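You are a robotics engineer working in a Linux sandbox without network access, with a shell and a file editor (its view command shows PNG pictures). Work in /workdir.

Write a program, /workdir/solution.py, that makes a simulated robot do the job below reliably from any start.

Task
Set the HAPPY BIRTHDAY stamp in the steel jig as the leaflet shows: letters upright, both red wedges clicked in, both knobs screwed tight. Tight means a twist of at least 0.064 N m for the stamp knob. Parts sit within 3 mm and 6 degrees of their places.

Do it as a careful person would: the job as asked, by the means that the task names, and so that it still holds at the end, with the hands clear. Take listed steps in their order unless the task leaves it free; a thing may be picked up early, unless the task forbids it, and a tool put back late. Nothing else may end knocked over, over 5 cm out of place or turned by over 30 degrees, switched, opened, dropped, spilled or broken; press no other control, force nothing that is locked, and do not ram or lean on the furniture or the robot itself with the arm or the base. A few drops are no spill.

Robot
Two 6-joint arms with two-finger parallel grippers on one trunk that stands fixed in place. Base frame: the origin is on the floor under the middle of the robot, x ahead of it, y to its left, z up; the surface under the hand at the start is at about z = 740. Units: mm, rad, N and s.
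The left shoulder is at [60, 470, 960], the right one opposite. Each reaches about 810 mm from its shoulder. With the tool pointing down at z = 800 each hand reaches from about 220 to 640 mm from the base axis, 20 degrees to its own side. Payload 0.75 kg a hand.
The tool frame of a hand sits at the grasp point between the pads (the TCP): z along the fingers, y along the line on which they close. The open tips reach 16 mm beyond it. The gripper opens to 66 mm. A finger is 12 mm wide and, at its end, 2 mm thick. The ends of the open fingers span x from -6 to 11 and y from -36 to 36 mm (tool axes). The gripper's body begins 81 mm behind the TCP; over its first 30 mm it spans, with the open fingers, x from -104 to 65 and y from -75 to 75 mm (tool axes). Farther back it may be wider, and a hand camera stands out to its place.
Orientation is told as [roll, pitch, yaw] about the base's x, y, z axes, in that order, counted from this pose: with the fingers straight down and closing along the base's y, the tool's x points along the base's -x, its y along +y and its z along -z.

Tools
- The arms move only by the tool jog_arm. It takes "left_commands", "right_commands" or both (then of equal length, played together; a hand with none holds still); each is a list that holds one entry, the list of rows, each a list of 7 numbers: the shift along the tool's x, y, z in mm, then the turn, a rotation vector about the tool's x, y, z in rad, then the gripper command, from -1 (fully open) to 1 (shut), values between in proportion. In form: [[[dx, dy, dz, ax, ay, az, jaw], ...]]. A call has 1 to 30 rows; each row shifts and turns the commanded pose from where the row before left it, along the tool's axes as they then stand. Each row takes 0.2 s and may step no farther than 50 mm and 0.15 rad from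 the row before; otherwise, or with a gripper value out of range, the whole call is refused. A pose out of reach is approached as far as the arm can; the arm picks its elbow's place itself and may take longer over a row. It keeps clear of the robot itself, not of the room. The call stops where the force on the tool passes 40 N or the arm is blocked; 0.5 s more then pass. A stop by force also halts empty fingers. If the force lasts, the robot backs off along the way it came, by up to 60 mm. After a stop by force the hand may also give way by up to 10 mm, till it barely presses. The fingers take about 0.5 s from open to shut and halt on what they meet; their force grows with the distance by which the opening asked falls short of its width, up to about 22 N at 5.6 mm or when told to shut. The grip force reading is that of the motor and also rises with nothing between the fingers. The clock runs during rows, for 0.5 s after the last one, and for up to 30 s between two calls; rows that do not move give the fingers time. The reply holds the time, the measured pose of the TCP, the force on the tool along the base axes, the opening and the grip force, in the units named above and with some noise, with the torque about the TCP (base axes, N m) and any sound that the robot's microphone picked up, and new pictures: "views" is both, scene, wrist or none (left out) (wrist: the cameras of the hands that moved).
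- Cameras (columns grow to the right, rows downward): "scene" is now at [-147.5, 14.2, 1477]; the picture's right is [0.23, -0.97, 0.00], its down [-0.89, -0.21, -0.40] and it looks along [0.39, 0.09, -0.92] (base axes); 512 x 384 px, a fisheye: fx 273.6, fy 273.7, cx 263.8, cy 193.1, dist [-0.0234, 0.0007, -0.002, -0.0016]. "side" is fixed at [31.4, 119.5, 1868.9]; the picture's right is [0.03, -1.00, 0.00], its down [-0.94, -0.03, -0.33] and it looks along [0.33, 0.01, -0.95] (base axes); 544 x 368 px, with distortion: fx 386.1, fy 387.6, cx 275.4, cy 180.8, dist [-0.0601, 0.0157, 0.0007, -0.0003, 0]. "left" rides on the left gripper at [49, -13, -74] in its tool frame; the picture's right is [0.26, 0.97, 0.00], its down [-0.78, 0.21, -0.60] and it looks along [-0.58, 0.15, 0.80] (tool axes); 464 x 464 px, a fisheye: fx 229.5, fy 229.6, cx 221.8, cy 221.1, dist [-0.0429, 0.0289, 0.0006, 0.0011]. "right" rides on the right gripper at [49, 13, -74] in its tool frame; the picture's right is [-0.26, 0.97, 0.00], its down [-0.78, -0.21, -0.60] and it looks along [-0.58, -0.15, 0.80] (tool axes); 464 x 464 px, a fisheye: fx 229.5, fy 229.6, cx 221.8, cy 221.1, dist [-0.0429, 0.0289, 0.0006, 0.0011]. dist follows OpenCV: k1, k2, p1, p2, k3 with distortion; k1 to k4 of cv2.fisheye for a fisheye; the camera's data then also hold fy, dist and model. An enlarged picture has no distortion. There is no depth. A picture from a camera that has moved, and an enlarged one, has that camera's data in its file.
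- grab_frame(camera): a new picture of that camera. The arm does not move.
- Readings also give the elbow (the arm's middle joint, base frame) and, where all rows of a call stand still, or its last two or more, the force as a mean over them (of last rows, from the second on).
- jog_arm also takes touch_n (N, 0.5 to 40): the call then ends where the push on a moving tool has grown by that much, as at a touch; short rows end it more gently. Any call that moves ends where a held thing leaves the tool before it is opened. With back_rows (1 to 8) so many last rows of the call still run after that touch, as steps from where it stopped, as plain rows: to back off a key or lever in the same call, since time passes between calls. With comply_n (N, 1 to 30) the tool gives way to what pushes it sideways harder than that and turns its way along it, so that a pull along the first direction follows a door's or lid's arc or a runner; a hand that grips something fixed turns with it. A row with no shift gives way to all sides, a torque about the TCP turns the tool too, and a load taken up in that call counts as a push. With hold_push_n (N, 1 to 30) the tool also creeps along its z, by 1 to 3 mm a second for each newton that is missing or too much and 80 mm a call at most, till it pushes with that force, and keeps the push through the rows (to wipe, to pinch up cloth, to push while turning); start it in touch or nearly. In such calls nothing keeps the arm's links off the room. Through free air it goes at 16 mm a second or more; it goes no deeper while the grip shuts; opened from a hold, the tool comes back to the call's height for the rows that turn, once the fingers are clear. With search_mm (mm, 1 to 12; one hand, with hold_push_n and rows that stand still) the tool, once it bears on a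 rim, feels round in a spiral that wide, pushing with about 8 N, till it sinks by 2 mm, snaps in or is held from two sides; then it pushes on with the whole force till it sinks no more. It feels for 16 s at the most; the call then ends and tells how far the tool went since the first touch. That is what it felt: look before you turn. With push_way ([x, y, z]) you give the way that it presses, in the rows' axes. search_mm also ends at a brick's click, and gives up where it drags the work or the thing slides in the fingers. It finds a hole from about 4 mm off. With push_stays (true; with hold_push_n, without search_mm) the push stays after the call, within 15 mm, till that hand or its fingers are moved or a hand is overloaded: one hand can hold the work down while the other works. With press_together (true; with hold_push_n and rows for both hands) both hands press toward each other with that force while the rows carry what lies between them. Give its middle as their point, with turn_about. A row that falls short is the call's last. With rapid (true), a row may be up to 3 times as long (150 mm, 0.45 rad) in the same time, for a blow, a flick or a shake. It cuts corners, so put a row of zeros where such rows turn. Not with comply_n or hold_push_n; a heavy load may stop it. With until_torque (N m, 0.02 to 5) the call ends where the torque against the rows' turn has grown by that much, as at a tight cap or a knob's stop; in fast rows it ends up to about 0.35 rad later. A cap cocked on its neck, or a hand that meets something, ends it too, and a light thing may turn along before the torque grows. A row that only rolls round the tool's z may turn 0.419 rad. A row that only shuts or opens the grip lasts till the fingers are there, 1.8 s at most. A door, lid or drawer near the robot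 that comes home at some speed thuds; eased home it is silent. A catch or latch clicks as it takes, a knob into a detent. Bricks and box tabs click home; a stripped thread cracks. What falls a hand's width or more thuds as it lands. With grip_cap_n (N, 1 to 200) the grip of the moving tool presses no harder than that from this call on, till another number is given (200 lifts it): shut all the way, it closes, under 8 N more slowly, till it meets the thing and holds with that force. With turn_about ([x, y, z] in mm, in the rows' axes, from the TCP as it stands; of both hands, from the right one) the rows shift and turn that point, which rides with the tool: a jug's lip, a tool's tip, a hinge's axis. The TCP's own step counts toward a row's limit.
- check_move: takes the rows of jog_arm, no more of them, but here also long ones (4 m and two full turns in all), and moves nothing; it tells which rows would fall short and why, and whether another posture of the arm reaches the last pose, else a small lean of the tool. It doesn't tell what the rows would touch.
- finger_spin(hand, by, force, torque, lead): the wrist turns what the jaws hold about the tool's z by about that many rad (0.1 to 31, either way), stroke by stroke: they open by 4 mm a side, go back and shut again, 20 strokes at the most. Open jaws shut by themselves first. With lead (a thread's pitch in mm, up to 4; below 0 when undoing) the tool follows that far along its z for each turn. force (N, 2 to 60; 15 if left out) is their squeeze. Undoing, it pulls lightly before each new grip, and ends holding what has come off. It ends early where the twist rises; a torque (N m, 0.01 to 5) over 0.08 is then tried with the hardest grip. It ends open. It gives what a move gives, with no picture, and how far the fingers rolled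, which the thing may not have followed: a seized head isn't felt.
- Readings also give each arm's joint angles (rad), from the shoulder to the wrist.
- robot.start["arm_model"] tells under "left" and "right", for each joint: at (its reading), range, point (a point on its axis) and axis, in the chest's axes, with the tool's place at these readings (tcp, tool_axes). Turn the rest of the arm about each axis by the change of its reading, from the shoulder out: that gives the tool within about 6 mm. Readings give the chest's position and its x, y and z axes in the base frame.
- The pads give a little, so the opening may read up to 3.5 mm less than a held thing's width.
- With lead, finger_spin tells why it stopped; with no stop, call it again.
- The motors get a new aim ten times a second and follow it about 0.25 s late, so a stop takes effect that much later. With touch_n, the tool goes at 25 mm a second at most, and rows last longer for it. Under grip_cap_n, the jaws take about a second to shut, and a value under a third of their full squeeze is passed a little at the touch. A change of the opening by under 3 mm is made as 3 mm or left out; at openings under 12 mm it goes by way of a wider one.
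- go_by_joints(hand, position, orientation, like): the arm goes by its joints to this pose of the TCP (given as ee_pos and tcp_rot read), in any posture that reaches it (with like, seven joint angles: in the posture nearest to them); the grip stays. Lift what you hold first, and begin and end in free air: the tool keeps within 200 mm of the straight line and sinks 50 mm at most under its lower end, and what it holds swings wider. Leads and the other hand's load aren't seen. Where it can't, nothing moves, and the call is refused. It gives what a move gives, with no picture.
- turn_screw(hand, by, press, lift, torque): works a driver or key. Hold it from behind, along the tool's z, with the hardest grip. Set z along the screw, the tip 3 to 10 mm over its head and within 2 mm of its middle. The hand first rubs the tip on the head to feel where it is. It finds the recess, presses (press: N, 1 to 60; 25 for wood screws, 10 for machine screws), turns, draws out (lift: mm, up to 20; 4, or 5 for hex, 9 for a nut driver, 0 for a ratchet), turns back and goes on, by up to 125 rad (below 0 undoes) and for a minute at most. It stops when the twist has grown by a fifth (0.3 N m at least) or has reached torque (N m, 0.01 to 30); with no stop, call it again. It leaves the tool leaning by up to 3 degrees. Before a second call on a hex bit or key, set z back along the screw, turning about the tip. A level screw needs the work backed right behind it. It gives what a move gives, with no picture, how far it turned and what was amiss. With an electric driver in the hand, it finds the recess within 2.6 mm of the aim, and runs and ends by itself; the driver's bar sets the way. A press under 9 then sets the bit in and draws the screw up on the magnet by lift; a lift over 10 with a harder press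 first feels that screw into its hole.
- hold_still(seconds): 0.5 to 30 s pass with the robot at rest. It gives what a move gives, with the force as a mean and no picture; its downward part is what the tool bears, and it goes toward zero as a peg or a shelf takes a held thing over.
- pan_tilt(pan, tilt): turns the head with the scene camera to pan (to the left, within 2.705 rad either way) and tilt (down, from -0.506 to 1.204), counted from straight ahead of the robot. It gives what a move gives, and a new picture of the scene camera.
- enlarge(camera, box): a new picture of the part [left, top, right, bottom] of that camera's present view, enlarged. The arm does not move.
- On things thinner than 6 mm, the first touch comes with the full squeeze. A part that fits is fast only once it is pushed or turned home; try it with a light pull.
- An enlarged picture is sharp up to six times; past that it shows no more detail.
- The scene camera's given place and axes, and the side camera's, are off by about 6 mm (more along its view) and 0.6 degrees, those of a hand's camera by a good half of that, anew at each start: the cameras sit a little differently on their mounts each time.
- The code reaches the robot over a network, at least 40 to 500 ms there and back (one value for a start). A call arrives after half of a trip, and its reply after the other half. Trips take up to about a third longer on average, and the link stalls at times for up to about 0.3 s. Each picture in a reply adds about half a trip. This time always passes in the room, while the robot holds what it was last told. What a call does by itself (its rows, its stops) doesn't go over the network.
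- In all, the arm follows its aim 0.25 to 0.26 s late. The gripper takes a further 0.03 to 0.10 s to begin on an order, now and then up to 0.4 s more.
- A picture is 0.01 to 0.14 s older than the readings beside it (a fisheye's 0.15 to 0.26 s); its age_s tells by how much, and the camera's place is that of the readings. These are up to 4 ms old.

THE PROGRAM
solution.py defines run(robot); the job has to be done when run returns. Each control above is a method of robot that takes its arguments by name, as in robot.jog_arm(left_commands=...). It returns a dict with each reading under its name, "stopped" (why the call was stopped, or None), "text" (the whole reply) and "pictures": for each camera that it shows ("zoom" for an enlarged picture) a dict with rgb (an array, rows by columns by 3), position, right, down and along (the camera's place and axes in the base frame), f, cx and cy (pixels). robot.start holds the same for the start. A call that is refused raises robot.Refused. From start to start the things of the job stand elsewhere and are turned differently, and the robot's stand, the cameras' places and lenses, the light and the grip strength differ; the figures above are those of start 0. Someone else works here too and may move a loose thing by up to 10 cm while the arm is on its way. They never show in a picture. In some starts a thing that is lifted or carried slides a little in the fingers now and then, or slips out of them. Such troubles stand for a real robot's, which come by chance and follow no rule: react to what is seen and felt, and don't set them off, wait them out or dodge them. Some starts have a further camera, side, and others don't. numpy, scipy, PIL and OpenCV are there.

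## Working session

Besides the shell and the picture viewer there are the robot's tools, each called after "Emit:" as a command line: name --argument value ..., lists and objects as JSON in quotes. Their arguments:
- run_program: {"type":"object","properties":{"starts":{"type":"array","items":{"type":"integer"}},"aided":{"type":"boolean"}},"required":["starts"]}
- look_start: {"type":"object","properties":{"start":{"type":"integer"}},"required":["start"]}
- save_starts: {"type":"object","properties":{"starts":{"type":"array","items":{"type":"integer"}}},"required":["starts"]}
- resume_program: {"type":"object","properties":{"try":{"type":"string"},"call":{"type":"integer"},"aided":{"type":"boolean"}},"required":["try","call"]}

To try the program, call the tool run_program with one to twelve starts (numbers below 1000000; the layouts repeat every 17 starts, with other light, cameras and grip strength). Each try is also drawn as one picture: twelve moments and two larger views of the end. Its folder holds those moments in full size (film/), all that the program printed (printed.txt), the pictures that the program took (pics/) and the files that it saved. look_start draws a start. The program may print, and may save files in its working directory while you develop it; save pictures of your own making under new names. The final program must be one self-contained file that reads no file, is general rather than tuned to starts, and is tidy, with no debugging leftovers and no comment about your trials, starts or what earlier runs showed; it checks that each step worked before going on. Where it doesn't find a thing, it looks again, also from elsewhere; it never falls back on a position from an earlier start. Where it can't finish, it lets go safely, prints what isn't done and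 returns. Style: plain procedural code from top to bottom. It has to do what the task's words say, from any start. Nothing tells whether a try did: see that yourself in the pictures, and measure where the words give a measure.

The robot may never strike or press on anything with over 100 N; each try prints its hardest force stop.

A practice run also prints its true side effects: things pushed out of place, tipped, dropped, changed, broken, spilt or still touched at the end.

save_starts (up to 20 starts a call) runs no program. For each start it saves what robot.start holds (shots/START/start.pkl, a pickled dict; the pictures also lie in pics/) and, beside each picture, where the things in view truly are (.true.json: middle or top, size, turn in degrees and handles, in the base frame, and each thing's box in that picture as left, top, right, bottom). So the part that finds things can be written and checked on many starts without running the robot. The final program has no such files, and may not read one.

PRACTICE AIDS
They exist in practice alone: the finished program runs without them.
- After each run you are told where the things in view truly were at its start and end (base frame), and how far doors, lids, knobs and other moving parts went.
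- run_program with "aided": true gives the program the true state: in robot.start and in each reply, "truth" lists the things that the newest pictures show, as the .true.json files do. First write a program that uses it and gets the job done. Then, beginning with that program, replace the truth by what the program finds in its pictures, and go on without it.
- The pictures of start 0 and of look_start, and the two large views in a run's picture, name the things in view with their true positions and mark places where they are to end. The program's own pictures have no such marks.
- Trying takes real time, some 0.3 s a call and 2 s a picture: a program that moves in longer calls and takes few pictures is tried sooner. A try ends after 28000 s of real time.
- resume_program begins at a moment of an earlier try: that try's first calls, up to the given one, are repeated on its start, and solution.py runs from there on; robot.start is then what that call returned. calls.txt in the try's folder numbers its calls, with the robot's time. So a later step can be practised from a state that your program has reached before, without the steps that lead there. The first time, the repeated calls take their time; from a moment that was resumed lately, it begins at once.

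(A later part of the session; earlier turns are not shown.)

Emit:
run_program --starts '[105,106,107,108,109,110,111,112]'

```text
start 105: the program ran to its end; ended at 2380 s after 1131 calls; force stops 0; side effects: none; picture: runs/026_start105/film.png
truly, at the start (base frame, mm): stamp frame middle [616.0, -330.0, 754.0], turned -98.0 degrees; flower stamp middle [652.0, 257.0, 758.0], turned 88.0 degrees; letter h stamp middle [289.0, -391.0, 758.0], turned 62.0 degrees; letter a stamp middle [517.0, -53.0, 758.0], turned 14.0 degrees; letter p stamp middle [613.0, 357.0, 758.0], turned -153.0 degrees; letter p stamp middle [714.0, 210.0, 758.0], turned -100.0 degrees; letter y stamp middle [394.0, 368.0, 758.0], turned -47.0 degrees; flower stamp middle [557.0, -108.0, 758.0], turned 162.0 degrees; letter b stamp middle [469.0, -447.0, 758.0], turned 154.0 degrees; letter i stamp middle [360.0, 102.0, 758.0], turned 81.0 degrees; letter r stamp middle [241.0, 188.0, 758.0], turned 118.0 degrees; letter t stamp middle [420.0, 196.0, 758.0], turned -26.0 degrees; letter h stamp middle [388.0, 11.0, 758.0], turned -173.0 degrees; letter d stamp middle [277.0, 55.0, 758.0], turned -139.0 degrees; letter a stamp middle [574.0, 57.0, 758.0], turned 129.0 degrees; letter y stamp middle [517.0, 109.0, 758.0], turned -132.0 degrees
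truly, at the end (base frame, mm): stamp frame middle [452.0, -33.0, 762.0], turned -90.0 degrees; flower stamp middle [473.0, -79.0, 766.0], turned 90.0 degrees; letter h stamp middle [473.0, 6.0, 766.0], turned -90.0 degrees; letter a stamp middle [473.0, -11.0, 766.0], turned -90.0 degrees; letter p stamp middle [473.0, -27.0, 766.0], turned -90.0 degrees; letter p stamp middle [473.0, -43.0, 766.0], turned -90.0 degrees; letter y stamp middle [473.0, -59.0, 766.0], turned -90.0 degrees; flower stamp middle [473.0, 26.0, 766.0], turned -90.0 degrees; letter b stamp middle [431.0, 30.0, 766.0], turned -90.0 degrees; letter i stamp middle [431.0, 14.0, 766.0], turned -90.0 degrees; letter r stamp middle [431.0, -2.0, 766.0], turned -90.0 degrees; letter t stamp middle [431.0, -18.0, 766.0], turned -90.0 degrees; letter h stamp middle [431.0, -34.0, 766.0], turned -90.0 degrees; letter d stamp middle [431.0, -50.0, 766.0], turned -90.0 degrees; letter a stamp middle [431.0, -66.0, 766.0], turned -90.0 degrees; letter y stamp middle [431.0, -82.0, 766.0], turned -90.0 degrees
t 0.03
[1086 2309s]   fit r frame share 0.66 [-1.47  1.37  0.06] [0.09 0.09 0.31] z 8.1 w 44.3
[1086 2309s]   fit r knob share 0.85 [ 0.35  0.02 -0.31] [-0.11 -0.24 -0.  ] z 24.8 w 44.3
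[1086 2309s]   IN FRAME [ 0.45 -0.02 -0.31] [-0.11 -0.24 -0.  ]
[1086 2309s]   height 16.82 turned 34.0 twist 0.02
[1093 2330s]   fit r frame share 0.65 [-1.54  0.92  0.31] [0.09 0.08 0.34] z 8.4 w 44.3
[1093 2330s]   fit r knob share 0.84 [ 0.22  0.03 -0.54] [-0.05 -0.23 -0.  ] z 24.5 w 44.3
[1093 2330s]   IN FRAME [ 0.32  0.01 -0.54] [-0.05 -0.23 -0.  ]
[1093 2330s]   height 16.27 turned 36.5 twist 0.08
[1096 2338s] REPLY jog_arm {'until_torque': 0.1} stopped in row 13 (right hand): the torque grew by the amount asked; the commanded pose is now the measured one ['stopped in row 13 (right hand): the torque grew by the amount asked; the commanded pose is now the measured one']
[1097 2339s]   twist 0.4500908105828899
[1102 2348s]   fit r frame share 0.65 [-1.4   1.11  0.22] [0.13 0.13 0.14] z 8.3 w 44.5
[1102 2348s]   fit r knob share 0.85 [ 0.3  -0.02  0.01] [-0.15 -0.24 -0.01] z 24.4 w 44.5
[1102 2348s]   IN FRAME [ 0.4  -0.08  0.01] [-0.15 -0.24 -0.01]
[1102 2348s]   height 16.28 turned 38.1 twist 0.32
[1106 2354s] REPLY jog_arm {'until_torque': 0.1} stopped in row 3 (right hand): the torque grew by the amount asked; the commanded pose is now the measured one ['stopped in row 3 (right hand): the torque grew by the amount asked; the commanded pose is now the measured one']
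[1107 2356s]   twist 0.3499279381302542
[1112 2362s]   fit r frame share 0.62 [-1.33  0.83  0.1 ] [0.11 0.14 0.06] z 8.2 w 44.5
[1112 2362s]   fit r knob share 0.81 [ 0.21 -0.01 -0.1 ] [-0.12 -0.25 -0.  ] z 24.2 w 44.5
[1112 2362s]   IN FRAME [ 0.31 -0.06 -0.1 ] [-0.12 -0.25 -0.  ]
[1112 2362s]   height 16.18 turned 38.5 twist 0.35
[1116 2369s] STEP 23 restore_spares
[1124 2374s] survey {'leaflet': 0, 'jig': 0, 'frame': 0, 'wedge': 0, 'knob': 0} EKL []
[1124 2374s] STEP 24 check_rows
[1131 2374s] final * 0.9486552
[1131 2374s] final H 0.9306469
[1131 2374s] final A 0.9521461
[1131 2374s] final P 0.96284866
[1131 2374s] final P 0.9595172
[1131 2374s] final Y 0.9526869
[1131 2374s] final * 0.9621961
[1131 2374s] final B 0.8809162
[1131 2374s] final I 0.91159254
[1131 2374s] final R 0.8646102
[1131 2374s] final T 0.87778246
[1131 2374s] final H 0.88034064
[1131 2374s] final D 0.86264014
[1131 2374s] final A 0.886803
[1131 2374s] final Y 0.89115673
[1131 2374s] STEP 25 withdraw
[1131 2374s] end; real 1081 s

start 106: the program ran to its end; ended at 2105 s after 1157 calls; force stops 0; side effects: none; picture: runs/026_start106/film.png
truly, at the start (base frame, mm): stamp frame middle [566.0, -490.0, 754.0], turned 3.0 degrees; flower stamp middle [299.0, -3.0, 758.0], turned -117.0 degrees; letter h stamp middle [485.0, -260.0, 758.0], turned 138.0 degrees; letter a stamp middle [494.0, -395.0, 758.0], turned -164.0 degrees; letter p stamp middle [404.0, 86.0, 758.0], turned -72.0 degrees; letter p stamp middle [319.0, -47.0, 758.0], turned -61.0 degrees; letter y stamp middle [347.0, -102.0, 758.0], turned 170.0 degrees; flower stamp middle [549.0, -185.0, 758.0], turned 95.0 degrees; letter b stamp middle [427.0, -276.0, 758.0], turned 22.0 degrees; letter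 i stamp middle [552.0, -132.0, 758.0], turned -8.0 degrees; letter r stamp middle [430.0, 296.0, 758.0], turned 70.0 degrees; letter t stamp middle [584.0, 75.0, 758.0], turned -55.0 degrees; letter h stamp middle [539.0, 316.0, 758.0], turned -86.0 degrees; letter d stamp middle [511.0, 356.0, 758.0], turned 12.0 degrees; letter a stamp middle [389.0, -218.0, 758.0], turned 116.0 degrees; letter y stamp middle [398.0, 213.0, 758.0], turned 48.0 degrees
truly, at the end (base frame, mm): stamp frame middle [452.0, -83.0, 762.0], turned -90.0 degrees; flower stamp middle [473.0, -24.0, 766.0], turned -90.0 degrees; letter h stamp middle [473.0, -44.0, 766.0], turned -90.0 degrees; letter a stamp middle [431.0, -116.0, 766.0], turned -90.0 degrees; letter p stamp middle [473.0, -92.0, 766.0], turned -90.0 degrees; letter p stamp middle [473.0, -76.0, 766.0], turned -90.0 degrees; letter y stamp middle [473.0, -108.0, 766.0], turned -90.0 degrees; flower stamp middle [473.0, -128.0, 766.0], turned 90.0 degrees; letter b stamp middle [431.0, -20.0, 766.0], turned -90.0 degrees; letter i stamp middle [431.0, -36.0, 766.0], turned -90.0 degrees; letter r stamp middle [431.0, -52.0, 766.0], turned -90.0 degrees; letter t stamp middle [431.0, -68.0, 766.0], turned -90.0 degrees; letter h stamp middle [431.0, -84.0, 766.0], turned -90.0 degrees; letter d stamp middle [431.0, -100.0, 766.0], turned -90.0 degrees; letter a stamp middle [473.0, -60.0, 766.0], turned -90.0 degrees; letter y stamp middle [431.0, -132.0, 766.0], turned -90.0 degrees
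: the torque grew by the amount asked; the commanded pose is now the measured one ['stopped in row 9 (right hand): the torque grew by the amount asked; the commanded pose is now the measured one']
[1109 2053s]   twist 0.13964131644277028
[1114 2061s]   fit r frame share 0.66 [-1.67 -0.11  0.78] [0.21 0.23 0.06] z 8.9 w 44.5
[1114 2061s]   fit r knob share 0.95 [ 0.03  0.14 -0.19] [-0.24 -0.19 -0.  ] z 24.8 w 44.5
[1114 2061s]   IN FRAME [ 0.1   0.04 -0.19] [-0.24 -0.19 -0.  ]
[1114 2061s]   height 16.31 turned 37.9 twist 0.14
[1118 2066s] REPLY jog_arm {'until_torque': 0.1} stopped in row 3 (right hand): the torque grew by the amount asked; the commanded pose is now the measured one ['stopped in row 3 (right hand): the torque grew by the amount asked; the commanded pose is now the measured one']
[1119 2068s]   twist 0.40927349726594653
[1124 2074s]   fit r frame share 0.72 [-1.26  0.05  0.78] [ 0.16  0.26 -0.16] z 8.9 w 44.5
[1124 2074s]   fit r knob share 0.94 [0.03 0.12 0.  ] [-0.19 -0.11  0.  ] z 24.9 w 44.5
[1124 2074s]   IN FRAME [0.08 0.04 0.  ] [-0.19 -0.11  0.  ]
[1124 2074s]   height 16.31 turned 38.4 twist 0.41
[1130 2081s]     settle 6 [-0.69 -1.63 -0.17] [-0.33  0.2   0.03]
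[1132 2084s] REPLY jog_arm {'until_torque': 0.1} stopped in row 2 (right hand): the torque grew by the amount asked; the commanded pose is now the measured one ['stopped in row 2 (right hand): the torque grew by the amount asked; the commanded pose is now the measured one']
[1133 2085s]   twist 0.2713983864052354
[1138 2091s]   fit r frame share 0.73 [-0.96  0.7   0.74] [ 0.23  0.21 -0.18] z 8.8 w 44.5
[1138 2091s]   fit r knob share 0.96 [-0.    0.13 -0.02] [-0.24 -0.17  0.  ] z 24.8 w 44.5
[1138 2091s]   IN FRAME [ 0.07  0.03 -0.02] [-0.24 -0.17  0.  ]
[1138 2091s]   height 16.29 turned 38.8 twist 0.27
[1142 2097s] STEP 23 restore_spares
[1150 2102s] survey {'leaflet': 0, 'jig': 0, 'frame': 0, 'wedge': 0, 'knob': 0} EKL []
[1150 2102s] STEP 24 check_rows
[1157 2102s] final * 0.9500367
[1157 2102s] final H 0.93017447
[1157 2102s] final A 0.89836586
[1157 2102s] final P 0.9348546
[1157 2102s] final P 0.9241394
[1157 2102s] final Y 0.904691
[1157 2102s] final * 0.9241587
[1157 2102s] final B 0.88722324
[1157 2102s] final I 0.9477118
[1157 2102s] final R 0.91547024
[1157 2102s] final T 0.9083874
[1157 2102s] final H 0.9181242
[1157 2102s] final D 0.8949289
[1157 2102s] final A 0.9324125
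[1157 2102s] final Y 0.96732265
[1157 2102s] STEP 25 withdraw
[1157 2102s] end; real 984 s

start 107: the program ran to its end; ended at 2467 s after 1205 calls; force stops 0; side effects: none; picture: runs/026_start107/film.png
truly, at the start (base frame, mm): stamp frame middle [543.0, -333.0, 754.0], turned -118.0 degrees; flower stamp middle [453.0, 225.0, 758.0], turned 113.0 degrees; letter h stamp middle [567.0, 10.0, 758.0], turned 48.0 degrees; letter a stamp middle [411.0, -345.0, 758.0], turned 89.0 degrees; letter p stamp middle [353.0, 381.0, 758.0], turned 8.0 degrees; letter p stamp middle [450.0, 374.0, 758.0], turned -108.0 degrees; letter y stamp middle [630.0, -44.0, 758.0], turned -3.0 degrees; flower stamp middle [322.0, -82.0, 758.0], turned 170.0 degrees; letter b stamp middle [392.0, -415.0, 758.0], turned -100.0 degrees; letter i stamp middle [358.0, -19.0, 758.0], turned 156.0 degrees; letter r stamp middle [526.0, 66.0, 758.0], turned 141.0 degrees; letter t stamp middle [564.0, 260.0, 758.0], turned -61.0 degrees; letter h stamp middle [620.0, 285.0, 758.0], turned -166.0 degrees; letter d stamp middle [351.0, 44.0, 758.0], turned 93.0 degrees; letter a stamp middle [565.0, -175.0, 758.0], turned 19.0 degrees; letter y stamp middle [631.0, 221.0, 758.0], turned 25.0 degrees
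truly, at the end (base frame, mm): stamp frame middle [452.0, -33.0, 762.0], turned -90.0 degrees; flower stamp middle [473.0, -78.0, 766.0], turned 90.0 degrees; letter h stamp middle [431.0, -34.0, 766.0], turned -90.0 degrees; letter a stamp middle [473.0, -10.0, 766.0], turned -90.0 degrees; letter p stamp middle [473.0, -26.0, 766.0], turned -90.0 degrees; letter p stamp middle [473.0, -42.0, 766.0], turned -90.0 degrees; letter y stamp middle [431.0, -82.0, 766.0], turned -90.0 degrees; flower stamp middle [473.0, 26.0, 766.0], turned -91.0 degrees; letter b stamp middle [431.0, 30.0, 766.0], turned -90.0 degrees; letter i stamp middle [431.0, 14.0, 766.0], turned -90.0 degrees; letter r stamp middle [431.0, -2.0, 766.0], turned -90.0 degrees; letter t stamp middle [431.0, -18.0, 766.0], turned -90.0 degrees; letter h stamp middle [473.0, 6.0, 766.0], turned -90.0 degrees; letter d stamp middle [431.0, -50.0, 766.0], turned -90.0 degrees; letter a stamp middle [431.0, -66.0, 766.0], turned -90.0 degrees; letter y stamp middle [473.0, -58.0, 766.0], turned -90.0 degrees
05 0.29] z 8.2 w 44.4
[1156 2384s]   fit r knob share 0.89 [ 0.22 -0.05 -0.25] [ 0.03 -0.18 -0.  ] z 24.8 w 44.4
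[1156 2384s]   IN FRAME [ 0.3  -0.04 -0.25] [ 0.03 -0.18 -0.  ]
[1156 2384s]   height 16.93 turned 33.3 twist 0.07
[1165 2410s]   fit r frame share 0.66 [-1.12  0.23  0.15] [ 0.24  0.13 -0.04] z 8.2 w 44.2
[1165 2410s]   fit r knob share 0.88 [ 0.24 -0.12 -0.28] [ 0.12 -0.17  0.  ] z 24.4 w 44.2
[1165 2410s]   IN FRAME [ 0.31 -0.07 -0.28] [ 0.12 -0.17  0.  ]
[1165 2410s]   height 16.65 turned 35.8 twist 0.05
[1168 2420s] REPLY jog_arm {'until_torque': 0.1} stopped in row 18 (right hand): the torque grew by the amount asked; the commanded pose is now the measured one ['stopped in row 18 (right hand): the torque grew by the amount asked; the commanded pose is now the measured one']
[1169 2422s]   twist 0.5200017514219586
[1174 2432s]   fit r frame share 0.65 [-0.96  0.    0.08] [ 0.14  0.18 -0.09] z 8.1 w 44.5
[1174 2432s]   fit r knob share 0.89 [ 0.3  -0.11 -0.37] [ 0.15 -0.12 -0.  ] z 24.1 w 44.5
[1174 2432s]   IN FRAME [ 0.35 -0.05 -0.37] [ 0.15 -0.12 -0.  ]
[1174 2432s]   height 16.29 turned 37.9 twist 0.31
[1178 2438s]     settle 4 [0.05 1.04 0.59] [ 0.06 -0.02 -0.05]
[1180 2441s] REPLY jog_arm {'until_torque': 0.1} stopped in row 3 (right hand): the torque grew by the amount asked; the commanded pose is now the measured one ['stopped in row 3 (right hand): the torque grew by the amount asked; the commanded pose is now the measured one']
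[1181 2442s]   twist 0.2800733723594445
[1186 2449s]   fit r frame share 0.66 [-1.04  0.12 -0.04] [ 0.16  0.17 -0.11] z 8.0 w 44.4
[1186 2449s]   fit r knob share 0.88 [ 0.22 -0.13  0.09] [ 0.14 -0.11 -0.  ] z 24.1 w 44.4
[1186 2449s]   IN FRAME [ 0.27 -0.07  0.09] [ 0.14 -0.11 -0.  ]
[1186 2449s]   height 16.38 turned 38.3 twist 0.28
[1190 2456s] STEP 23 restore_spares
[1198 2460s] survey {'leaflet': 0, 'jig': 0, 'frame': 0, 'wedge': 0, 'knob': 0} EKL []
[1198 2460s] STEP 24 check_rows
[1205 2460s] final * 0.93592024
[1205 2460s] final H 0.8799897
[1205 2460s] final A 0.8943444
[1205 2460s] final P 0.90297127
[1205 2460s] final P 0.9002768
[1205 2460s] final Y 0.92802876
[1205 2460s] final * 0.96541834
[1205 2460s] final B 0.89584816
[1205 2460s] final I 0.9344873
[1205 2460s] final R 0.9080314
[1205 2460s] final T 0.9087518
[1205 2460s] final H 0.907276
[1205 2460s] final D 0.89181966
[1205 2460s] final A 0.9284848
[1205 2460s] final Y 0.92573744
[1205 2460s] STEP 25 withdraw
[1205 2460s] end; real 1070 s

start 108: the program ran to its end; ended at 2340 s after 1174 calls; force stops 0; side effects: none; picture: runs/026_start108/film.png
truly, at the start (base frame, mm): stamp frame middle [574.0, -348.0, 754.0], turned -42.0 degrees; flower stamp middle [267.0, -90.0, 758.0], turned 105.0 degrees; letter h stamp middle [550.0, -139.0, 758.0], turned 7.0 degrees; letter a stamp middle [353.0, 59.0, 758.0], turned -10.0 degrees; letter p stamp middle [624.0, 280.0, 758.0], turned 105.0 degrees; letter p stamp middle [575.0, 215.0, 758.0], turned -54.0 degrees; letter y stamp middle [425.0, 401.0, 758.0], turned 54.0 degrees; flower stamp middle [321.0, -206.0, 758.0], turned -123.0 degrees; letter b stamp middle [404.0, -460.0, 758.0], turned -50.0 degrees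; letter i stamp middle [268.0, 200.0, 758.0], turned -103.0 degrees; letter r stamp middle [424.0, 106.0, 758.0], turned 106.0 degrees; letter t stamp middle [519.0, 93.0, 758.0], turned -135.0 degrees; letter h stamp middle [561.0, 26.0, 758.0], turned -134.0 degrees; letter d stamp middle [341.0, 190.0, 758.0], turned 150.0 degrees; letter a stamp middle [376.0, -10.0, 758.0], turned 71.0 degrees; letter y stamp middle [609.0, -27.0, 758.0], turned 80.0 degrees
truly, at the end (base frame, mm): stamp frame middle [452.0, -33.0, 762.0], turned -90.0 degrees; flower stamp middle [473.0, 26.0, 766.0], turned 90.0 degrees; letter h stamp middle [431.0, -34.0, 766.0], turned -90.0 degrees; letter a stamp middle [473.0, -10.0, 766.0], turned -90.0 degrees; letter p stamp middle [473.0, -42.0, 766.0], turned -90.0 degrees; letter p stamp middle [473.0, -26.0, 766.0], turned -90.0 degrees; letter y stamp middle [473.0, -58.0, 766.0], turned -90.0 degrees; flower stamp middle [473.0, -79.0, 766.0], turned -90.0 degrees; letter b stamp middle [431.0, 30.0, 766.0], turned -90.0 degrees; letter i stamp middle [431.0, 14.0, 766.0], turned -90.0 degrees; letter r stamp middle [431.0, -2.0, 766.0], turned -90.0 degrees; letter t stamp middle [431.0, -18.0, 766.0], turned -90.0 degrees; letter h stamp middle [473.0, 6.0, 766.0], turned -90.0 degrees; letter d stamp middle [431.0, -50.0, 766.0], turned -90.0 degrees; letter a stamp middle [431.0, -66.0, 766.0], turned -90.0 degrees; letter y stamp middle [431.0, -82.0, 766.0], turned -90.0 degrees
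0.09]
[1129 2272s]   fit r frame share 0.80 [-1.2   0.52  0.84] [ 0.39  0.07 -0.14] z 8.9 w 44.3
[1129 2272s]   fit r knob share 0.94 [-0.04 -0.04 -0.33] [ 0.05 -0.37 -0.01] z 25.3 w 44.3
[1129 2272s]   IN FRAME [ 0.11 -0.02 -0.33] [ 0.05 -0.37 -0.01]
[1129 2272s]   height 16.99 turned 35.0 twist 0.03
[1137 2294s]   fit r frame share 0.65 [-0.93  0.11  0.94] [ 0.26  0.08 -0.16] z 9.0 w 44.5
[1137 2294s]   fit r knob share 0.92 [-0.   -0.04 -0.49] [ 0.08 -0.26  0.  ] z 25.1 w 44.5
[1137 2294s]   IN FRAME [ 0.1  -0.01 -0.49] [ 0.08 -0.26  0.  ]
[1137 2294s]   height 16.50 turned 37.5 twist 0.01
[1140 2300s] REPLY jog_arm {'until_torque': 0.1} stopped in row 6 (right hand): the torque grew by the amount asked; the commanded pose is now the measured one ['stopped in row 6 (right hand): the torque grew by the amount asked; the commanded pose is now the measured one']
[1141 2302s]   twist 0.1701855051339714
[1146 2310s]   fit r frame share 0.81 [-0.75  0.49  0.72] [ 0.22 -0.06 -0.26] z 8.8 w 44.3
[1146 2310s]   fit r knob share 0.95 [-0.08  0.04 -0.17] [-0.04 -0.22 -0.  ] z 24.8 w 44.3
[1146 2310s]   IN FRAME [ 0.01  0.03 -0.17] [-0.04 -0.22 -0.  ]
[1146 2310s]   height 16.33 turned 38.4 twist 0.17
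[1149 2314s] REPLY jog_arm {'until_torque': 0.1} stopped in row 3 (right hand): the torque grew by the amount asked; the commanded pose is now the measured one ['stopped in row 3 (right hand): the torque grew by the amount asked; the commanded pose is now the measured one']
[1150 2316s]   twist 0.3403387636352428
[1155 2322s]   fit r frame share 0.73 [-0.89  0.14  0.68] [ 0.25  0.08 -0.1 ] z 8.8 w 44.3
[1155 2322s]   fit r knob share 0.94 [-0.   -0.02  0.14] [ 0.07 -0.21 -0.  ] z 24.8 w 44.3
[1155 2322s]   IN FRAME [0.08 0.01 0.14] [ 0.07 -0.21 -0.  ]
[1155 2322s]   height 16.47 turned 38.8 twist 0.21
[1159 2329s] STEP 23 restore_spares
[1167 2334s] survey {'leaflet': 0, 'jig': 0, 'frame': 0, 'wedge': 0, 'knob': 0} EKL []
[1167 2334s] STEP 24 check_rows
[1174 2334s] final * 0.93358886
[1174 2334s] final H 0.888997
[1174 2334s] final A 0.9291297
[1174 2334s] final P 0.9528807
[1174 2334s] final P 0.952866
[1174 2334s] final Y 0.9630674
[1174 2334s] final * 0.9510867
[1174 2334s] final B 0.8260485
[1174 2334s] final I 0.87729335
[1174 2334s] final R 0.8732663
[1174 2334s] final T 0.9055855
[1174 2334s] final H 0.847557
[1174 2334s] final D 0.8542069
[1174 2334s] final A 0.9088726
[1174 2334s] final Y 0.8948259
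[1174 2334s] STEP 25 withdraw
[1174 2334s] end; real 1012 s

start 109: the program ran to its end; ended at 679 s after 226 calls; force stops 0; side effects: spare peg1 was pushed out of place; picture: runs/026_start109/film.png
truly, at the start (base frame, mm): stamp frame middle [615.0, -313.0, 754.0], turned -80.0 degrees; flower stamp middle [491.0, 277.0, 758.0], turned -102.0 degrees; letter h stamp middle [397.0, -423.0, 758.0], turned 137.0 degrees; letter a stamp middle [416.0, -333.0, 758.0], turned 161.0 degrees; letter p stamp middle [351.0, 17.0, 758.0], turned 141.0 degrees; letter p stamp middle [577.0, 239.0, 758.0], turned -8.0 degrees; letter y stamp middle [590.0, 193.0, 758.0], turned 80.0 degrees; flower stamp middle [513.0, -383.0, 758.0], turned 104.0 degrees; letter b stamp middle [470.0, -339.0, 758.0], turned 110.0 degrees; letter i stamp middle [472.0, 330.0, 758.0], turned 115.0 degrees; letter r stamp middle [463.0, 213.0, 758.0], turned 57.0 degrees; letter t stamp middle [364.0, -74.0, 758.0], turned -88.0 degrees; letter h stamp middle [577.0, 16.0, 758.0], turned -140.0 degrees; letter d stamp middle [641.0, -22.0, 758.0], turned 132.0 degrees; letter a stamp middle [650.0, -85.0, 758.0], turned 7.0 degrees; letter y stamp middle [431.0, 110.0, 758.0], turned 98.0 degrees
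truly, at the end (base frame, mm): stamp frame middle [615.0, -313.0, 754.0], turned -80.0 degrees; flower stamp middle [491.0, 277.0, 758.0], turned -102.0 degrees; letter h stamp middle [397.0, -423.0, 758.0], turned 137.0 degrees; letter a stamp middle [416.0, -333.0, 758.0], turned 161.0 degrees; letter p stamp middle [351.0, 17.0, 758.0], turned 141.0 degrees; letter p stamp middle [577.0, 239.0, 758.0], turned -8.0 degrees; letter y stamp middle [590.0, 193.0, 758.0], turned 80.0 degrees; flower stamp middle [287.0, -74.0, 758.0], turned -35.0 degrees; letter b stamp middle [327.0, -151.0, 758.0], turned -141.0 degrees; letter i stamp middle [472.0, 330.0, 758.0], turned 115.0 degrees; letter r stamp middle [463.0, 213.0, 758.0], turned 57.0 degrees; letter t stamp middle [364.0, -74.0, 758.0], turned -88.0 degrees; letter h stamp middle [577.0, 16.0, 758.0], turned -140.0 degrees; letter d stamp middle [641.0, -22.0, 758.0], turned 132.0 degrees; letter a stamp middle [650.0, -85.0, 758.0], turned 7.0 degrees; letter y stamp middle [431.0, 110.0, 758.0], turned 98.0 degrees
[164 417s] TROUBLE the frame cannot be reached 
[172 454s] survey {'leaflet': 0, 'jig': 0, 'frame': 1, 'wedge': 3, 'knob': 2} **AABDEHHIKLPPRTYY []
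[176 472s]   POSE frame share 0.87 [ 614.45 -314.04  754.35] was [ 614.58 -313.42  753.93] axes z [0. 0. 1.] cpu 19
[176 472s] PLAN frame None [ 614. -314.] None
[176 472s]   MAKE ROOM frame None
[176 472s] TROUBLE the frame cannot be reached 
[184 498s] survey {'leaflet': 0, 'jig': 0, 'frame': 1, 'wedge': 3, 'knob': 2} **AABDEHHIKLPPRTYY []
[188 516s]   POSE frame share 0.81 [ 614.67 -313.96  755.19] was [ 614.58 -313.42  753.93] axes z [0. 0. 1.] cpu 20
[188 516s] PLAN frame None [ 615. -314.] None
[188 516s]   MAKE ROOM frame None
[188 516s] TROUBLE the frame cannot be reached 
[196 542s] survey {'leaflet': 0, 'jig': 0, 'frame': 1, 'wedge': 3, 'knob': 2} **AABDEHHIKLPPRTYY []
[200 563s]   POSE frame share 0.83 [ 613.95 -313.14  754.86] was [ 614.58 -313.42  753.93] axes z [ 0.   -0.01  1.  ] cpu 20
[200 563s] PLAN frame None [ 614. -313.] None
[200 563s]   MAKE ROOM frame None
[200 563s] TROUBLE the frame cannot be reached 
[208 587s] survey {'leaflet': 0, 'jig': 0, 'frame': 1, 'wedge': 3, 'knob': 2} **?ABDEHHIKLPPRTYY [('stamp', None, array([653., -86., 758.]))]
[212 606s]   POSE frame share 0.84 [ 614.48 -314.    754.43] was [ 614.58 -313.42  753.93] axes z [ 0.   -0.01  1.  ] cpu 20
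[212 606s] PLAN frame None [ 614. -314.] None
[212 606s]   MAKE ROOM frame None
[212 606s] TROUBLE the frame cannot be reached 
[220 631s] survey {'leaflet': 0, 'jig': 0, 'frame': 1, 'wedge': 3, 'knob': 2} **AABDEHHIKLPPRTYY []
[225 657s]   POSE frame share 0.96 [ 614.3  -313.37  754.61] was [ 614.58 -313.42  753.93] axes z [0. 0. 1.] cpu 17
[225 657s] PLAN frame None [ 614. -313.] None
[225 657s]   MAKE ROOM frame None
[225 657s] TROUBLE the frame cannot be reached 
Stopped because the frame cannot be reached. Not done: putting the frame into the jig; setting * in *HAPPY*; setting H in *HAPPY*; setting A in *HAPPY*; setting P in *HAPPY*; setting P in *HAPPY*; setting Y in *HAPPY*; setting * in *HAPPY*; setting B in BIRTHDAY; setting I in BIRTHDAY; setting R in BIRTHDAY; setting T in BIRTHDAY; setting H in BIRTHDAY; setting D in BIRTHDAY; setting A in BIRTHDAY; setting Y in BIRTHDAY; clicking the wedge in after *HAPPY*; clicking the wedge in after BIRTHDAY; screwing the left knob tight; screwing the right knob tight; leaving the spare stamps as they were; checking the rows
[225 657s] STEP 4 withdraw
[226 678s] end; real 526 s

start 110: the program ran to its end; ended at 2732 s after 1208 calls; force stops 0; side effects: none; picture: runs/026_start110/film.png
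truly, at the start (base frame, mm): stamp frame middle [738.0, -458.0, 754.0], turned -19.0 degrees; flower stamp middle [412.0, 47.0, 758.0], turned -71.0 degrees; letter h stamp middle [424.0, -336.0, 758.0], turned 29.0 degrees; letter a stamp middle [632.0, -257.0, 758.0], turned 14.0 degrees; letter p stamp middle [380.0, 331.0, 758.0], turned 19.0 degrees; letter p stamp middle [625.0, 263.0, 758.0], turned -1.0 degrees; letter y stamp middle [465.0, 157.0, 758.0], turned -93.0 degrees; flower stamp middle [524.0, -206.0, 758.0], turned -26.0 degrees; letter b stamp middle [564.0, 4.0, 758.0], turned 90.0 degrees; letter i stamp middle [280.0, -7.0, 758.0], turned 146.0 degrees; letter r stamp middle [565.0, 80.0, 758.0], turned 179.0 degrees; letter t stamp middle [461.0, 262.0, 758.0], turned -137.0 degrees; letter h stamp middle [630.0, -138.0, 758.0], turned -9.0 degrees; letter d stamp middle [519.0, 125.0, 758.0], turned -30.0 degrees; letter a stamp middle [337.0, -78.0, 758.0], turned 13.0 degrees; letter y stamp middle [279.0, 124.0, 758.0], turned -83.0 degrees
truly, at the end (base frame, mm): stamp frame middle [452.0, -133.0, 762.0], turned -90.0 degrees; flower stamp middle [473.0, -178.0, 766.0], turned -90.0 degrees; letter h stamp middle [473.0, -94.0, 766.0], turned -90.0 degrees; letter a stamp middle [431.0, -166.0, 766.0], turned -90.0 degrees; letter p stamp middle [473.0, -126.0, 766.0], turned -90.0 degrees; letter p stamp middle [473.0, -142.0, 766.0], turned -90.0 degrees; letter y stamp middle [431.0, -182.0, 766.0], turned -90.0 degrees; flower stamp middle [473.0, -74.0, 766.0], turned 90.0 degrees; letter b stamp middle [431.0, -70.0, 766.0], turned -90.0 degrees; letter i stamp middle [431.0, -86.0, 766.0], turned -90.0 degrees; letter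 r stamp middle [431.0, -102.0, 766.0], turned -90.0 degrees; letter t stamp middle [431.0, -118.0, 766.0], turned -90.0 degrees; letter h stamp middle [431.0, -134.0, 766.0], turned -90.0 degrees; letter d stamp middle [431.0, -150.0, 766.0], turned -90.0 degrees; letter a stamp middle [473.0, -110.0, 766.0], turned -90.0 degrees; letter y stamp middle [473.0, -158.0, 766.0], turned -90.0 degrees
arm {'until_torque': 0.1} stopped in row 3 (right hand): the torque grew by the amount asked; the commanded pose is now the measured one ['stopped in row 3 (right hand): the torque grew by the amount asked; the commanded pose is now the measured one']
[1164 2668s]   twist 0.12049142089092256
[1169 2675s]   fit r frame share 0.76 [-0.16  1.25  0.41] [-0.02  0.12 -0.13] z 8.4 w 44.4
[1169 2675s]   fit r knob share 0.93 [ 0.06 -0.03  0.11] [ 0.02 -0.07  0.01] z 24.8 w 44.4
[1169 2675s]   IN FRAME [ 0.09 -0.02  0.11] [ 0.02 -0.07  0.01]
[1169 2675s]   height 16.34 turned 38.7 twist 0.12
[1174 2684s] REPLY jog_arm {'until_torque': 0.1} stopped in row 4 (right hand): the torque grew by the amount asked; the commanded pose is now the measured one ['stopped in row 4 (right hand): the torque grew by the amount asked; the commanded pose is now the measured one']
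[1175 2686s]   twist 0.3303299654434422
[1180 2694s]   fit r frame share 0.82 [ 0.08  1.36 -0.22] [-0.09  0.17 -0.2 ] z 7.8 w 43.5
[1180 2694s]   fit r knob share 0.92 [ 0.06 -0.06 -0.02] [ 0.11 -0.03 -0.  ] z 24.3 w 43.5
[1180 2694s]   IN FRAME [ 0.07 -0.01 -0.02] [ 0.11 -0.03 -0.  ]
[1180 2694s]   height 16.31 turned 39.4 twist 0.31
[1183 2700s] REPLY jog_arm {'until_torque': 0.1} stopped in row 3 (right hand): the torque grew by the amount asked; the commanded pose is now the measured one ['stopped in row 3 (right hand): the torque grew by the amount asked; the commanded pose is now the measured one']
[1184 2702s]   twist 0.21936561378060743
[1189 2710s]   fit r frame share 0.73 [0.01 0.55 0.1 ] [-0.08  0.09 -0.16] z 8.1 w 44.4
[1189 2710s]   fit r knob share 0.95 [ 0.   -0.01 -0.06] [ 0.03 -0.02  0.  ] z 24.5 w 44.4
[1189 2710s]   IN FRAME [ 0.01  0.   -0.06] [ 0.03 -0.02  0.  ]
[1189 2710s]   height 16.25 turned 40.0 twist 0.22
[1193 2718s] STEP 23 restore_spares
[1201 2723s] survey {'leaflet': 0, 'jig': 0, 'frame': 0, 'wedge': 0, 'knob': 0} EKL []
[1201 2723s] STEP 24 check_rows
[1208 2723s] final * 0.97854793
[1208 2723s] final H 0.93413824
[1208 2723s] final A 0.95639753
[1208 2723s] final P 0.9733929
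[1208 2723s] final P 0.9695312
[1208 2723s] final Y 0.96770144
[1208 2723s] final * 0.95590717
[1208 2723s] final B 0.9151614
[1208 2723s] final I 0.96866816
[1208 2723s] final R 0.94579065
[1208 2723s] final T 0.9675362
[1208 2723s] final H 0.93411493
[1208 2723s] final D 0.9043947
[1208 2723s] final A 0.9140165
[1208 2723s] final Y 0.9570667
[1208 2723s] STEP 25 withdraw
[1208 2723s] end; real 1199 s

start 111: the program ran to its end; ended at 2833 s after 1478 calls; force stops 0; side effects: none; picture: runs/026_start111/film.png
truly, at the start (base frame, mm): stamp frame middle [630.0, -318.0, 754.0], turned -86.0 degrees; flower stamp middle [653.0, 30.0, 758.0], turned -113.0 degrees; letter h stamp middle [362.0, -306.0, 758.0], turned 66.0 degrees; letter a stamp middle [741.0, -389.0, 758.0], turned -27.0 degrees; letter p stamp middle [412.0, 42.0, 758.0], turned -111.0 degrees; letter p stamp middle [523.0, 417.0, 758.0], turned 38.0 degrees; letter y stamp middle [456.0, 404.0, 758.0], turned -94.0 degrees; flower stamp middle [542.0, -309.0, 758.0], turned 45.0 degrees; letter b stamp middle [590.0, 32.0, 758.0], turned 102.0 degrees; letter i stamp middle [273.0, 342.0, 758.0], turned -104.0 degrees; letter r stamp middle [346.0, 239.0, 758.0], turned 178.0 degrees; letter t stamp middle [545.0, 312.0, 758.0], turned 87.0 degrees; letter h stamp middle [592.0, 206.0, 758.0], turned -155.0 degrees; letter d stamp middle [758.0, 275.0, 758.0], turned 171.0 degrees; letter a stamp middle [393.0, -383.0, 758.0], turned 105.0 degrees; letter y stamp middle [391.0, 92.0, 758.0], turned -59.0 degrees
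truly, at the end (base frame, mm): stamp frame middle [502.0, -33.0, 762.0], turned -90.0 degrees; flower stamp middle [523.0, -78.0, 766.0], turned -90.0 degrees; letter h stamp middle [523.0, 6.0, 766.0], turned -90.0 degrees; letter a stamp middle [481.0, -66.0, 766.0], turned -90.0 degrees; letter p stamp middle [523.0, -26.0, 766.0], turned -90.0 degrees; letter p stamp middle [523.0, -42.0, 766.0], turned -90.0 degrees; letter y stamp middle [523.0, -58.0, 766.0], turned -90.0 degrees; flower stamp middle [523.0, 26.0, 766.0], turned 90.0 degrees; letter b stamp middle [481.0, 30.0, 766.0], turned -90.0 degrees; letter i stamp middle [481.0, 14.0, 766.0], turned -90.0 degrees; letter r stamp middle [481.0, -2.0, 766.0], turned -90.0 degrees; letter t stamp middle [481.0, -18.0, 766.0], turned -90.0 degrees; letter h stamp middle [481.0, -34.0, 766.0], turned -90.0 degrees; letter d stamp middle [481.0, -50.0, 766.0], turned -90.0 degrees; letter a stamp middle [523.0, -10.0, 766.0], turned -90.0 degrees; locking wedge middle [481.0, -98.0, 767.0], turned -91.0 degrees
 2756s]   fit r frame share 0.66 [-0.38  0.95 -0.04] [ 0.1   0.17 -0.26] z 8.0 w 44.4
[1433 2756s]   fit r knob share 0.75 [ 0.16 -0.15 -0.29] [ 0.07 -0.18  0.  ] z 24.8 w 44.4
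[1433 2756s]   IN FRAME [ 0.23 -0.13 -0.29] [ 0.07 -0.18  0.  ]
[1433 2756s]   height 16.89 turned 33.0 twist 0.06
[1440 2779s]   fit r frame share 0.67 [-0.58  0.63  0.04] [ 0.08  0.11 -0.13] z 8.1 w 44.4
[1440 2779s]   fit r knob share 0.72 [ 0.21 -0.08 -0.31] [ 0.02 -0.2   0.  ] z 24.6 w 44.4
[1440 2779s]   IN FRAME [ 0.29 -0.08 -0.31] [ 0.02 -0.2   0.  ]
[1440 2779s]   height 16.58 turned 35.5 twist 0.06
[1443 2788s] REPLY jog_arm {'until_torque': 0.1} stopped in row 23 (right hand): the torque grew by the amount asked; the commanded pose is now the measured one ['stopped in row 23 (right hand): the torque grew by the amount asked; the commanded pose is now the measured one']
[1444 2790s]   twist 0.28007855434048257
[1449 2801s]   fit r frame share 0.70 [0.05 1.16 0.07] [ 0.13  0.24 -0.5 ] z 8.1 w 44.4
[1449 2801s]   fit r knob share 0.79 [ 0.23 -0.15 -0.41] [ 0.15 -0.21 -0.  ] z 24.1 w 44.4
[1449 2801s]   IN FRAME [ 0.31 -0.09 -0.41] [ 0.15 -0.21 -0.  ]
[1449 2801s]   height 16.17 turned 38.1 twist 0.28
[1453 2807s] REPLY jog_arm {'until_torque': 0.1} stopped in row 2 (right hand): the torque grew by the amount asked; the commanded pose is now the measured one ['stopped in row 2 (right hand): the torque grew by the amount asked; the commanded pose is now the measured one']
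[1454 2809s]   twist 0.381189184049347
[1459 2815s]   fit r frame share 0.69 [-0.09  1.12 -0.01] [ 0.15  0.24 -0.49] z 8.1 w 44.4
[1459 2815s]   fit r knob share 0.76 [ 0.13 -0.17 -0.04] [ 0.14 -0.29 -0.  ] z 23.9 w 44.4
[1459 2815s]   IN FRAME [ 0.24 -0.12 -0.04] [ 0.14 -0.29 -0.  ]
[1459 2815s]   height 16.12 turned 38.5 twist 0.30
[1463 2822s] STEP 23 restore_spares
[1471 2827s] survey {'leaflet': 0, 'jig': 0, 'frame': 0, 'wedge': 0, 'knob': 0} EKL []
[1471 2827s] STEP 24 check_rows
[1478 2827s] final * 0.95844555
[1478 2827s] final H 0.9164494
[1478 2827s] final A 0.9108988
[1478 2827s] final P 0.9241665
[1478 2827s] final P 0.92374015
[1478 2827s] final Y 0.89548117
[1478 2827s] final * 0.97865456
[1478 2827s] final B 0.87219167
[1478 2827s] final I 0.9585061
[1478 2827s] final R 0.91584855
[1478 2827s] final T 0.9496091
[1478 2827s] final H 0.91275775
[1478 2827s] final D 0.920466
[1478 2827s] final A 0.93269885
[1478 2827s] final Y 0.87510973
[1478 2827s] STEP 25 withdraw
[1478 2827s] end; real 1209 s

start 112: the program ran to its end; ended at 2445 s after 1235 calls; force stops 0; side effects: none; picture: runs/026_start112/film.png
truly, at the start (base frame, mm): stamp frame middle [573.0, -237.0, 754.0], turned -90.0 degrees; flower stamp middle [266.0, 183.0, 758.0], turned -179.0 degrees; letter h stamp middle [382.0, -35.0, 758.0], turned 119.0 degrees; letter a stamp middle [546.0, -405.0, 758.0], turned 134.0 degrees; letter p stamp middle [621.0, 151.0, 758.0], turned -122.0 degrees; letter p stamp middle [599.0, 293.0, 758.0], turned -178.0 degrees; letter y stamp middle [374.0, 72.0, 758.0], turned 36.0 degrees; flower stamp middle [523.0, 36.0, 758.0], turned -70.0 degrees; letter b stamp middle [253.0, -274.0, 758.0], turned 177.0 degrees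; letter i stamp middle [571.0, 123.0, 758.0], turned 8.0 degrees; letter r stamp middle [556.0, 353.0, 758.0], turned -80.0 degrees; letter t stamp middle [612.0, 349.0, 758.0], turned -16.0 degrees; letter h stamp middle [588.0, -90.0, 758.0], turned 101.0 degrees; letter d stamp middle [329.0, 148.0, 758.0], turned -35.0 degrees; letter a stamp middle [374.0, -403.0, 758.0], turned 19.0 degrees; letter y stamp middle [472.0, -212.0, 758.0], turned 118.0 degrees
truly, at the end (base frame, mm): stamp frame middle [452.0, -33.0, 762.0], turned -90.0 degrees; flower stamp middle [473.0, 26.0, 766.0], turned -90.0 degrees; letter h stamp middle [473.0, 6.0, 766.0], turned -90.0 degrees; letter a stamp middle [473.0, -10.0, 766.0], turned -90.0 degrees; letter p stamp middle [473.0, -42.0, 766.0], turned -90.0 degrees; letter p stamp middle [473.0, -26.0, 766.0], turned -90.0 degrees; letter y stamp middle [431.0, -82.0, 766.0], turned -90.0 degrees; flower stamp middle [473.0, -78.0, 766.0], turned -90.0 degrees; letter b stamp middle [431.0, 30.0, 766.0], turned -90.0 degrees; letter i stamp middle [431.0, 14.0, 766.0], turned -90.0 degrees; letter r stamp middle [431.0, -2.0, 766.0], turned -90.0 degrees; letter t stamp middle [431.0, -18.0, 766.0], turned -90.0 degrees; letter h stamp middle [431.0, -34.0, 766.0], turned -90.0 degrees; letter d stamp middle [431.0, -50.0, 766.0], turned -90.0 degrees; letter a stamp middle [431.0, -66.0, 766.0], turned -90.0 degrees; letter y stamp middle [473.0, -58.0, 766.0], turned -90.0 degrees
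 0.11
[1191 2374s]   fit r frame share 0.62 [-1.36  0.02  0.52] [ 0.18  0.13 -0.09] z 8.6 w 44.3
[1191 2374s]   fit r knob share 0.98 [ 0.05  0.   -0.47] [-0.  -0.1  0. ] z 25.2 w 44.3
[1191 2374s]   IN FRAME [ 0.09  0.   -0.47] [-0.  -0.1  0. ]
[1191 2374s]   height 16.94 turned 33.2 twist 0.05
[1198 2393s]   fit r frame share 0.68 [-2.   -0.13  0.55] [0.19 0.13 0.04] z 8.6 w 44.3
[1198 2393s]   fit r knob share 0.97 [ 0.01  0.02 -0.43] [-0.07 -0.11  0.01] z 24.8 w 44.3
[1198 2393s]   IN FRAME [ 0.05 -0.01 -0.43] [-0.07 -0.11  0.01]
[1198 2393s]   height 16.50 turned 35.7 twist 0.07
[1201 2404s] REPLY jog_arm {'until_torque': 0.1} stopped in row 19 (right hand): the torque grew by the amount asked; the commanded pose is now the measured one ['stopped in row 19 (right hand): the torque grew by the amount asked; the commanded pose is now the measured one']
[1202 2405s]   twist 0.2293929301914089
[1207 2415s]   fit r frame share 0.68 [-1.6   0.06  0.49] [ 0.22  0.18 -0.15] z 8.6 w 44.3
[1207 2415s]   fit r knob share 0.97 [ 0.09 -0.04 -0.15] [-0.02 -0.13  0.  ] z 24.5 w 44.3
[1207 2415s]   IN FRAME [ 0.14 -0.04 -0.15] [-0.02 -0.13  0.  ]
[1207 2415s]   height 16.35 turned 37.9 twist 0.23
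[1210 2419s] REPLY jog_arm {'until_torque': 0.1} stopped in row 2 (right hand): the torque grew by the amount asked; the commanded pose is now the measured one ['stopped in row 2 (right hand): the torque grew by the amount asked; the commanded pose is now the measured one']
[1211 2421s]   twist 0.4295520198856842
[1216 2428s]   fit r frame share 0.68 [-1.57  0.07  0.44] [ 0.19  0.19 -0.09] z 8.5 w 44.6
[1216 2428s]   fit r knob share 0.97 [ 0.14 -0.04 -0.  ] [ 0.04 -0.09  0.  ] z 24.5 w 44.6
[1216 2428s]   IN FRAME [ 0.17 -0.02 -0.  ] [ 0.04 -0.09  0.  ]
[1216 2428s]   height 16.35 turned 38.3 twist 0.34
[1220 2434s] STEP 23 restore_spares
[1228 2439s] survey {'leaflet': 0, 'jig': 0, 'frame': 0, 'wedge': 0, 'knob': 0} EKL []
[1228 2439s] STEP 24 check_rows
[1235 2439s] final * 0.9062399
[1235 2439s] final H 0.91407156
[1235 2439s] final A 0.8950394
[1235 2439s] final P 0.91505766
[1235 2439s] final P 0.9175349
[1235 2439s] final Y 0.9157445
[1235 2439s] final * 0.92892724
[1235 2439s] final B 0.8382831
[1235 2439s] final I 0.9035867
[1235 2439s] final R 0.866315
[1235 2439s] final T 0.9140216
[1235 2439s] final H 0.8900845
[1235 2439s] final D 0.8664395
[1235 2439s] final A 0.89757746
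[1235 2439s] final Y 0.8971252
[1235 2439s] STEP 25 withdraw
[1235 2439s] end; real 1089 s
```

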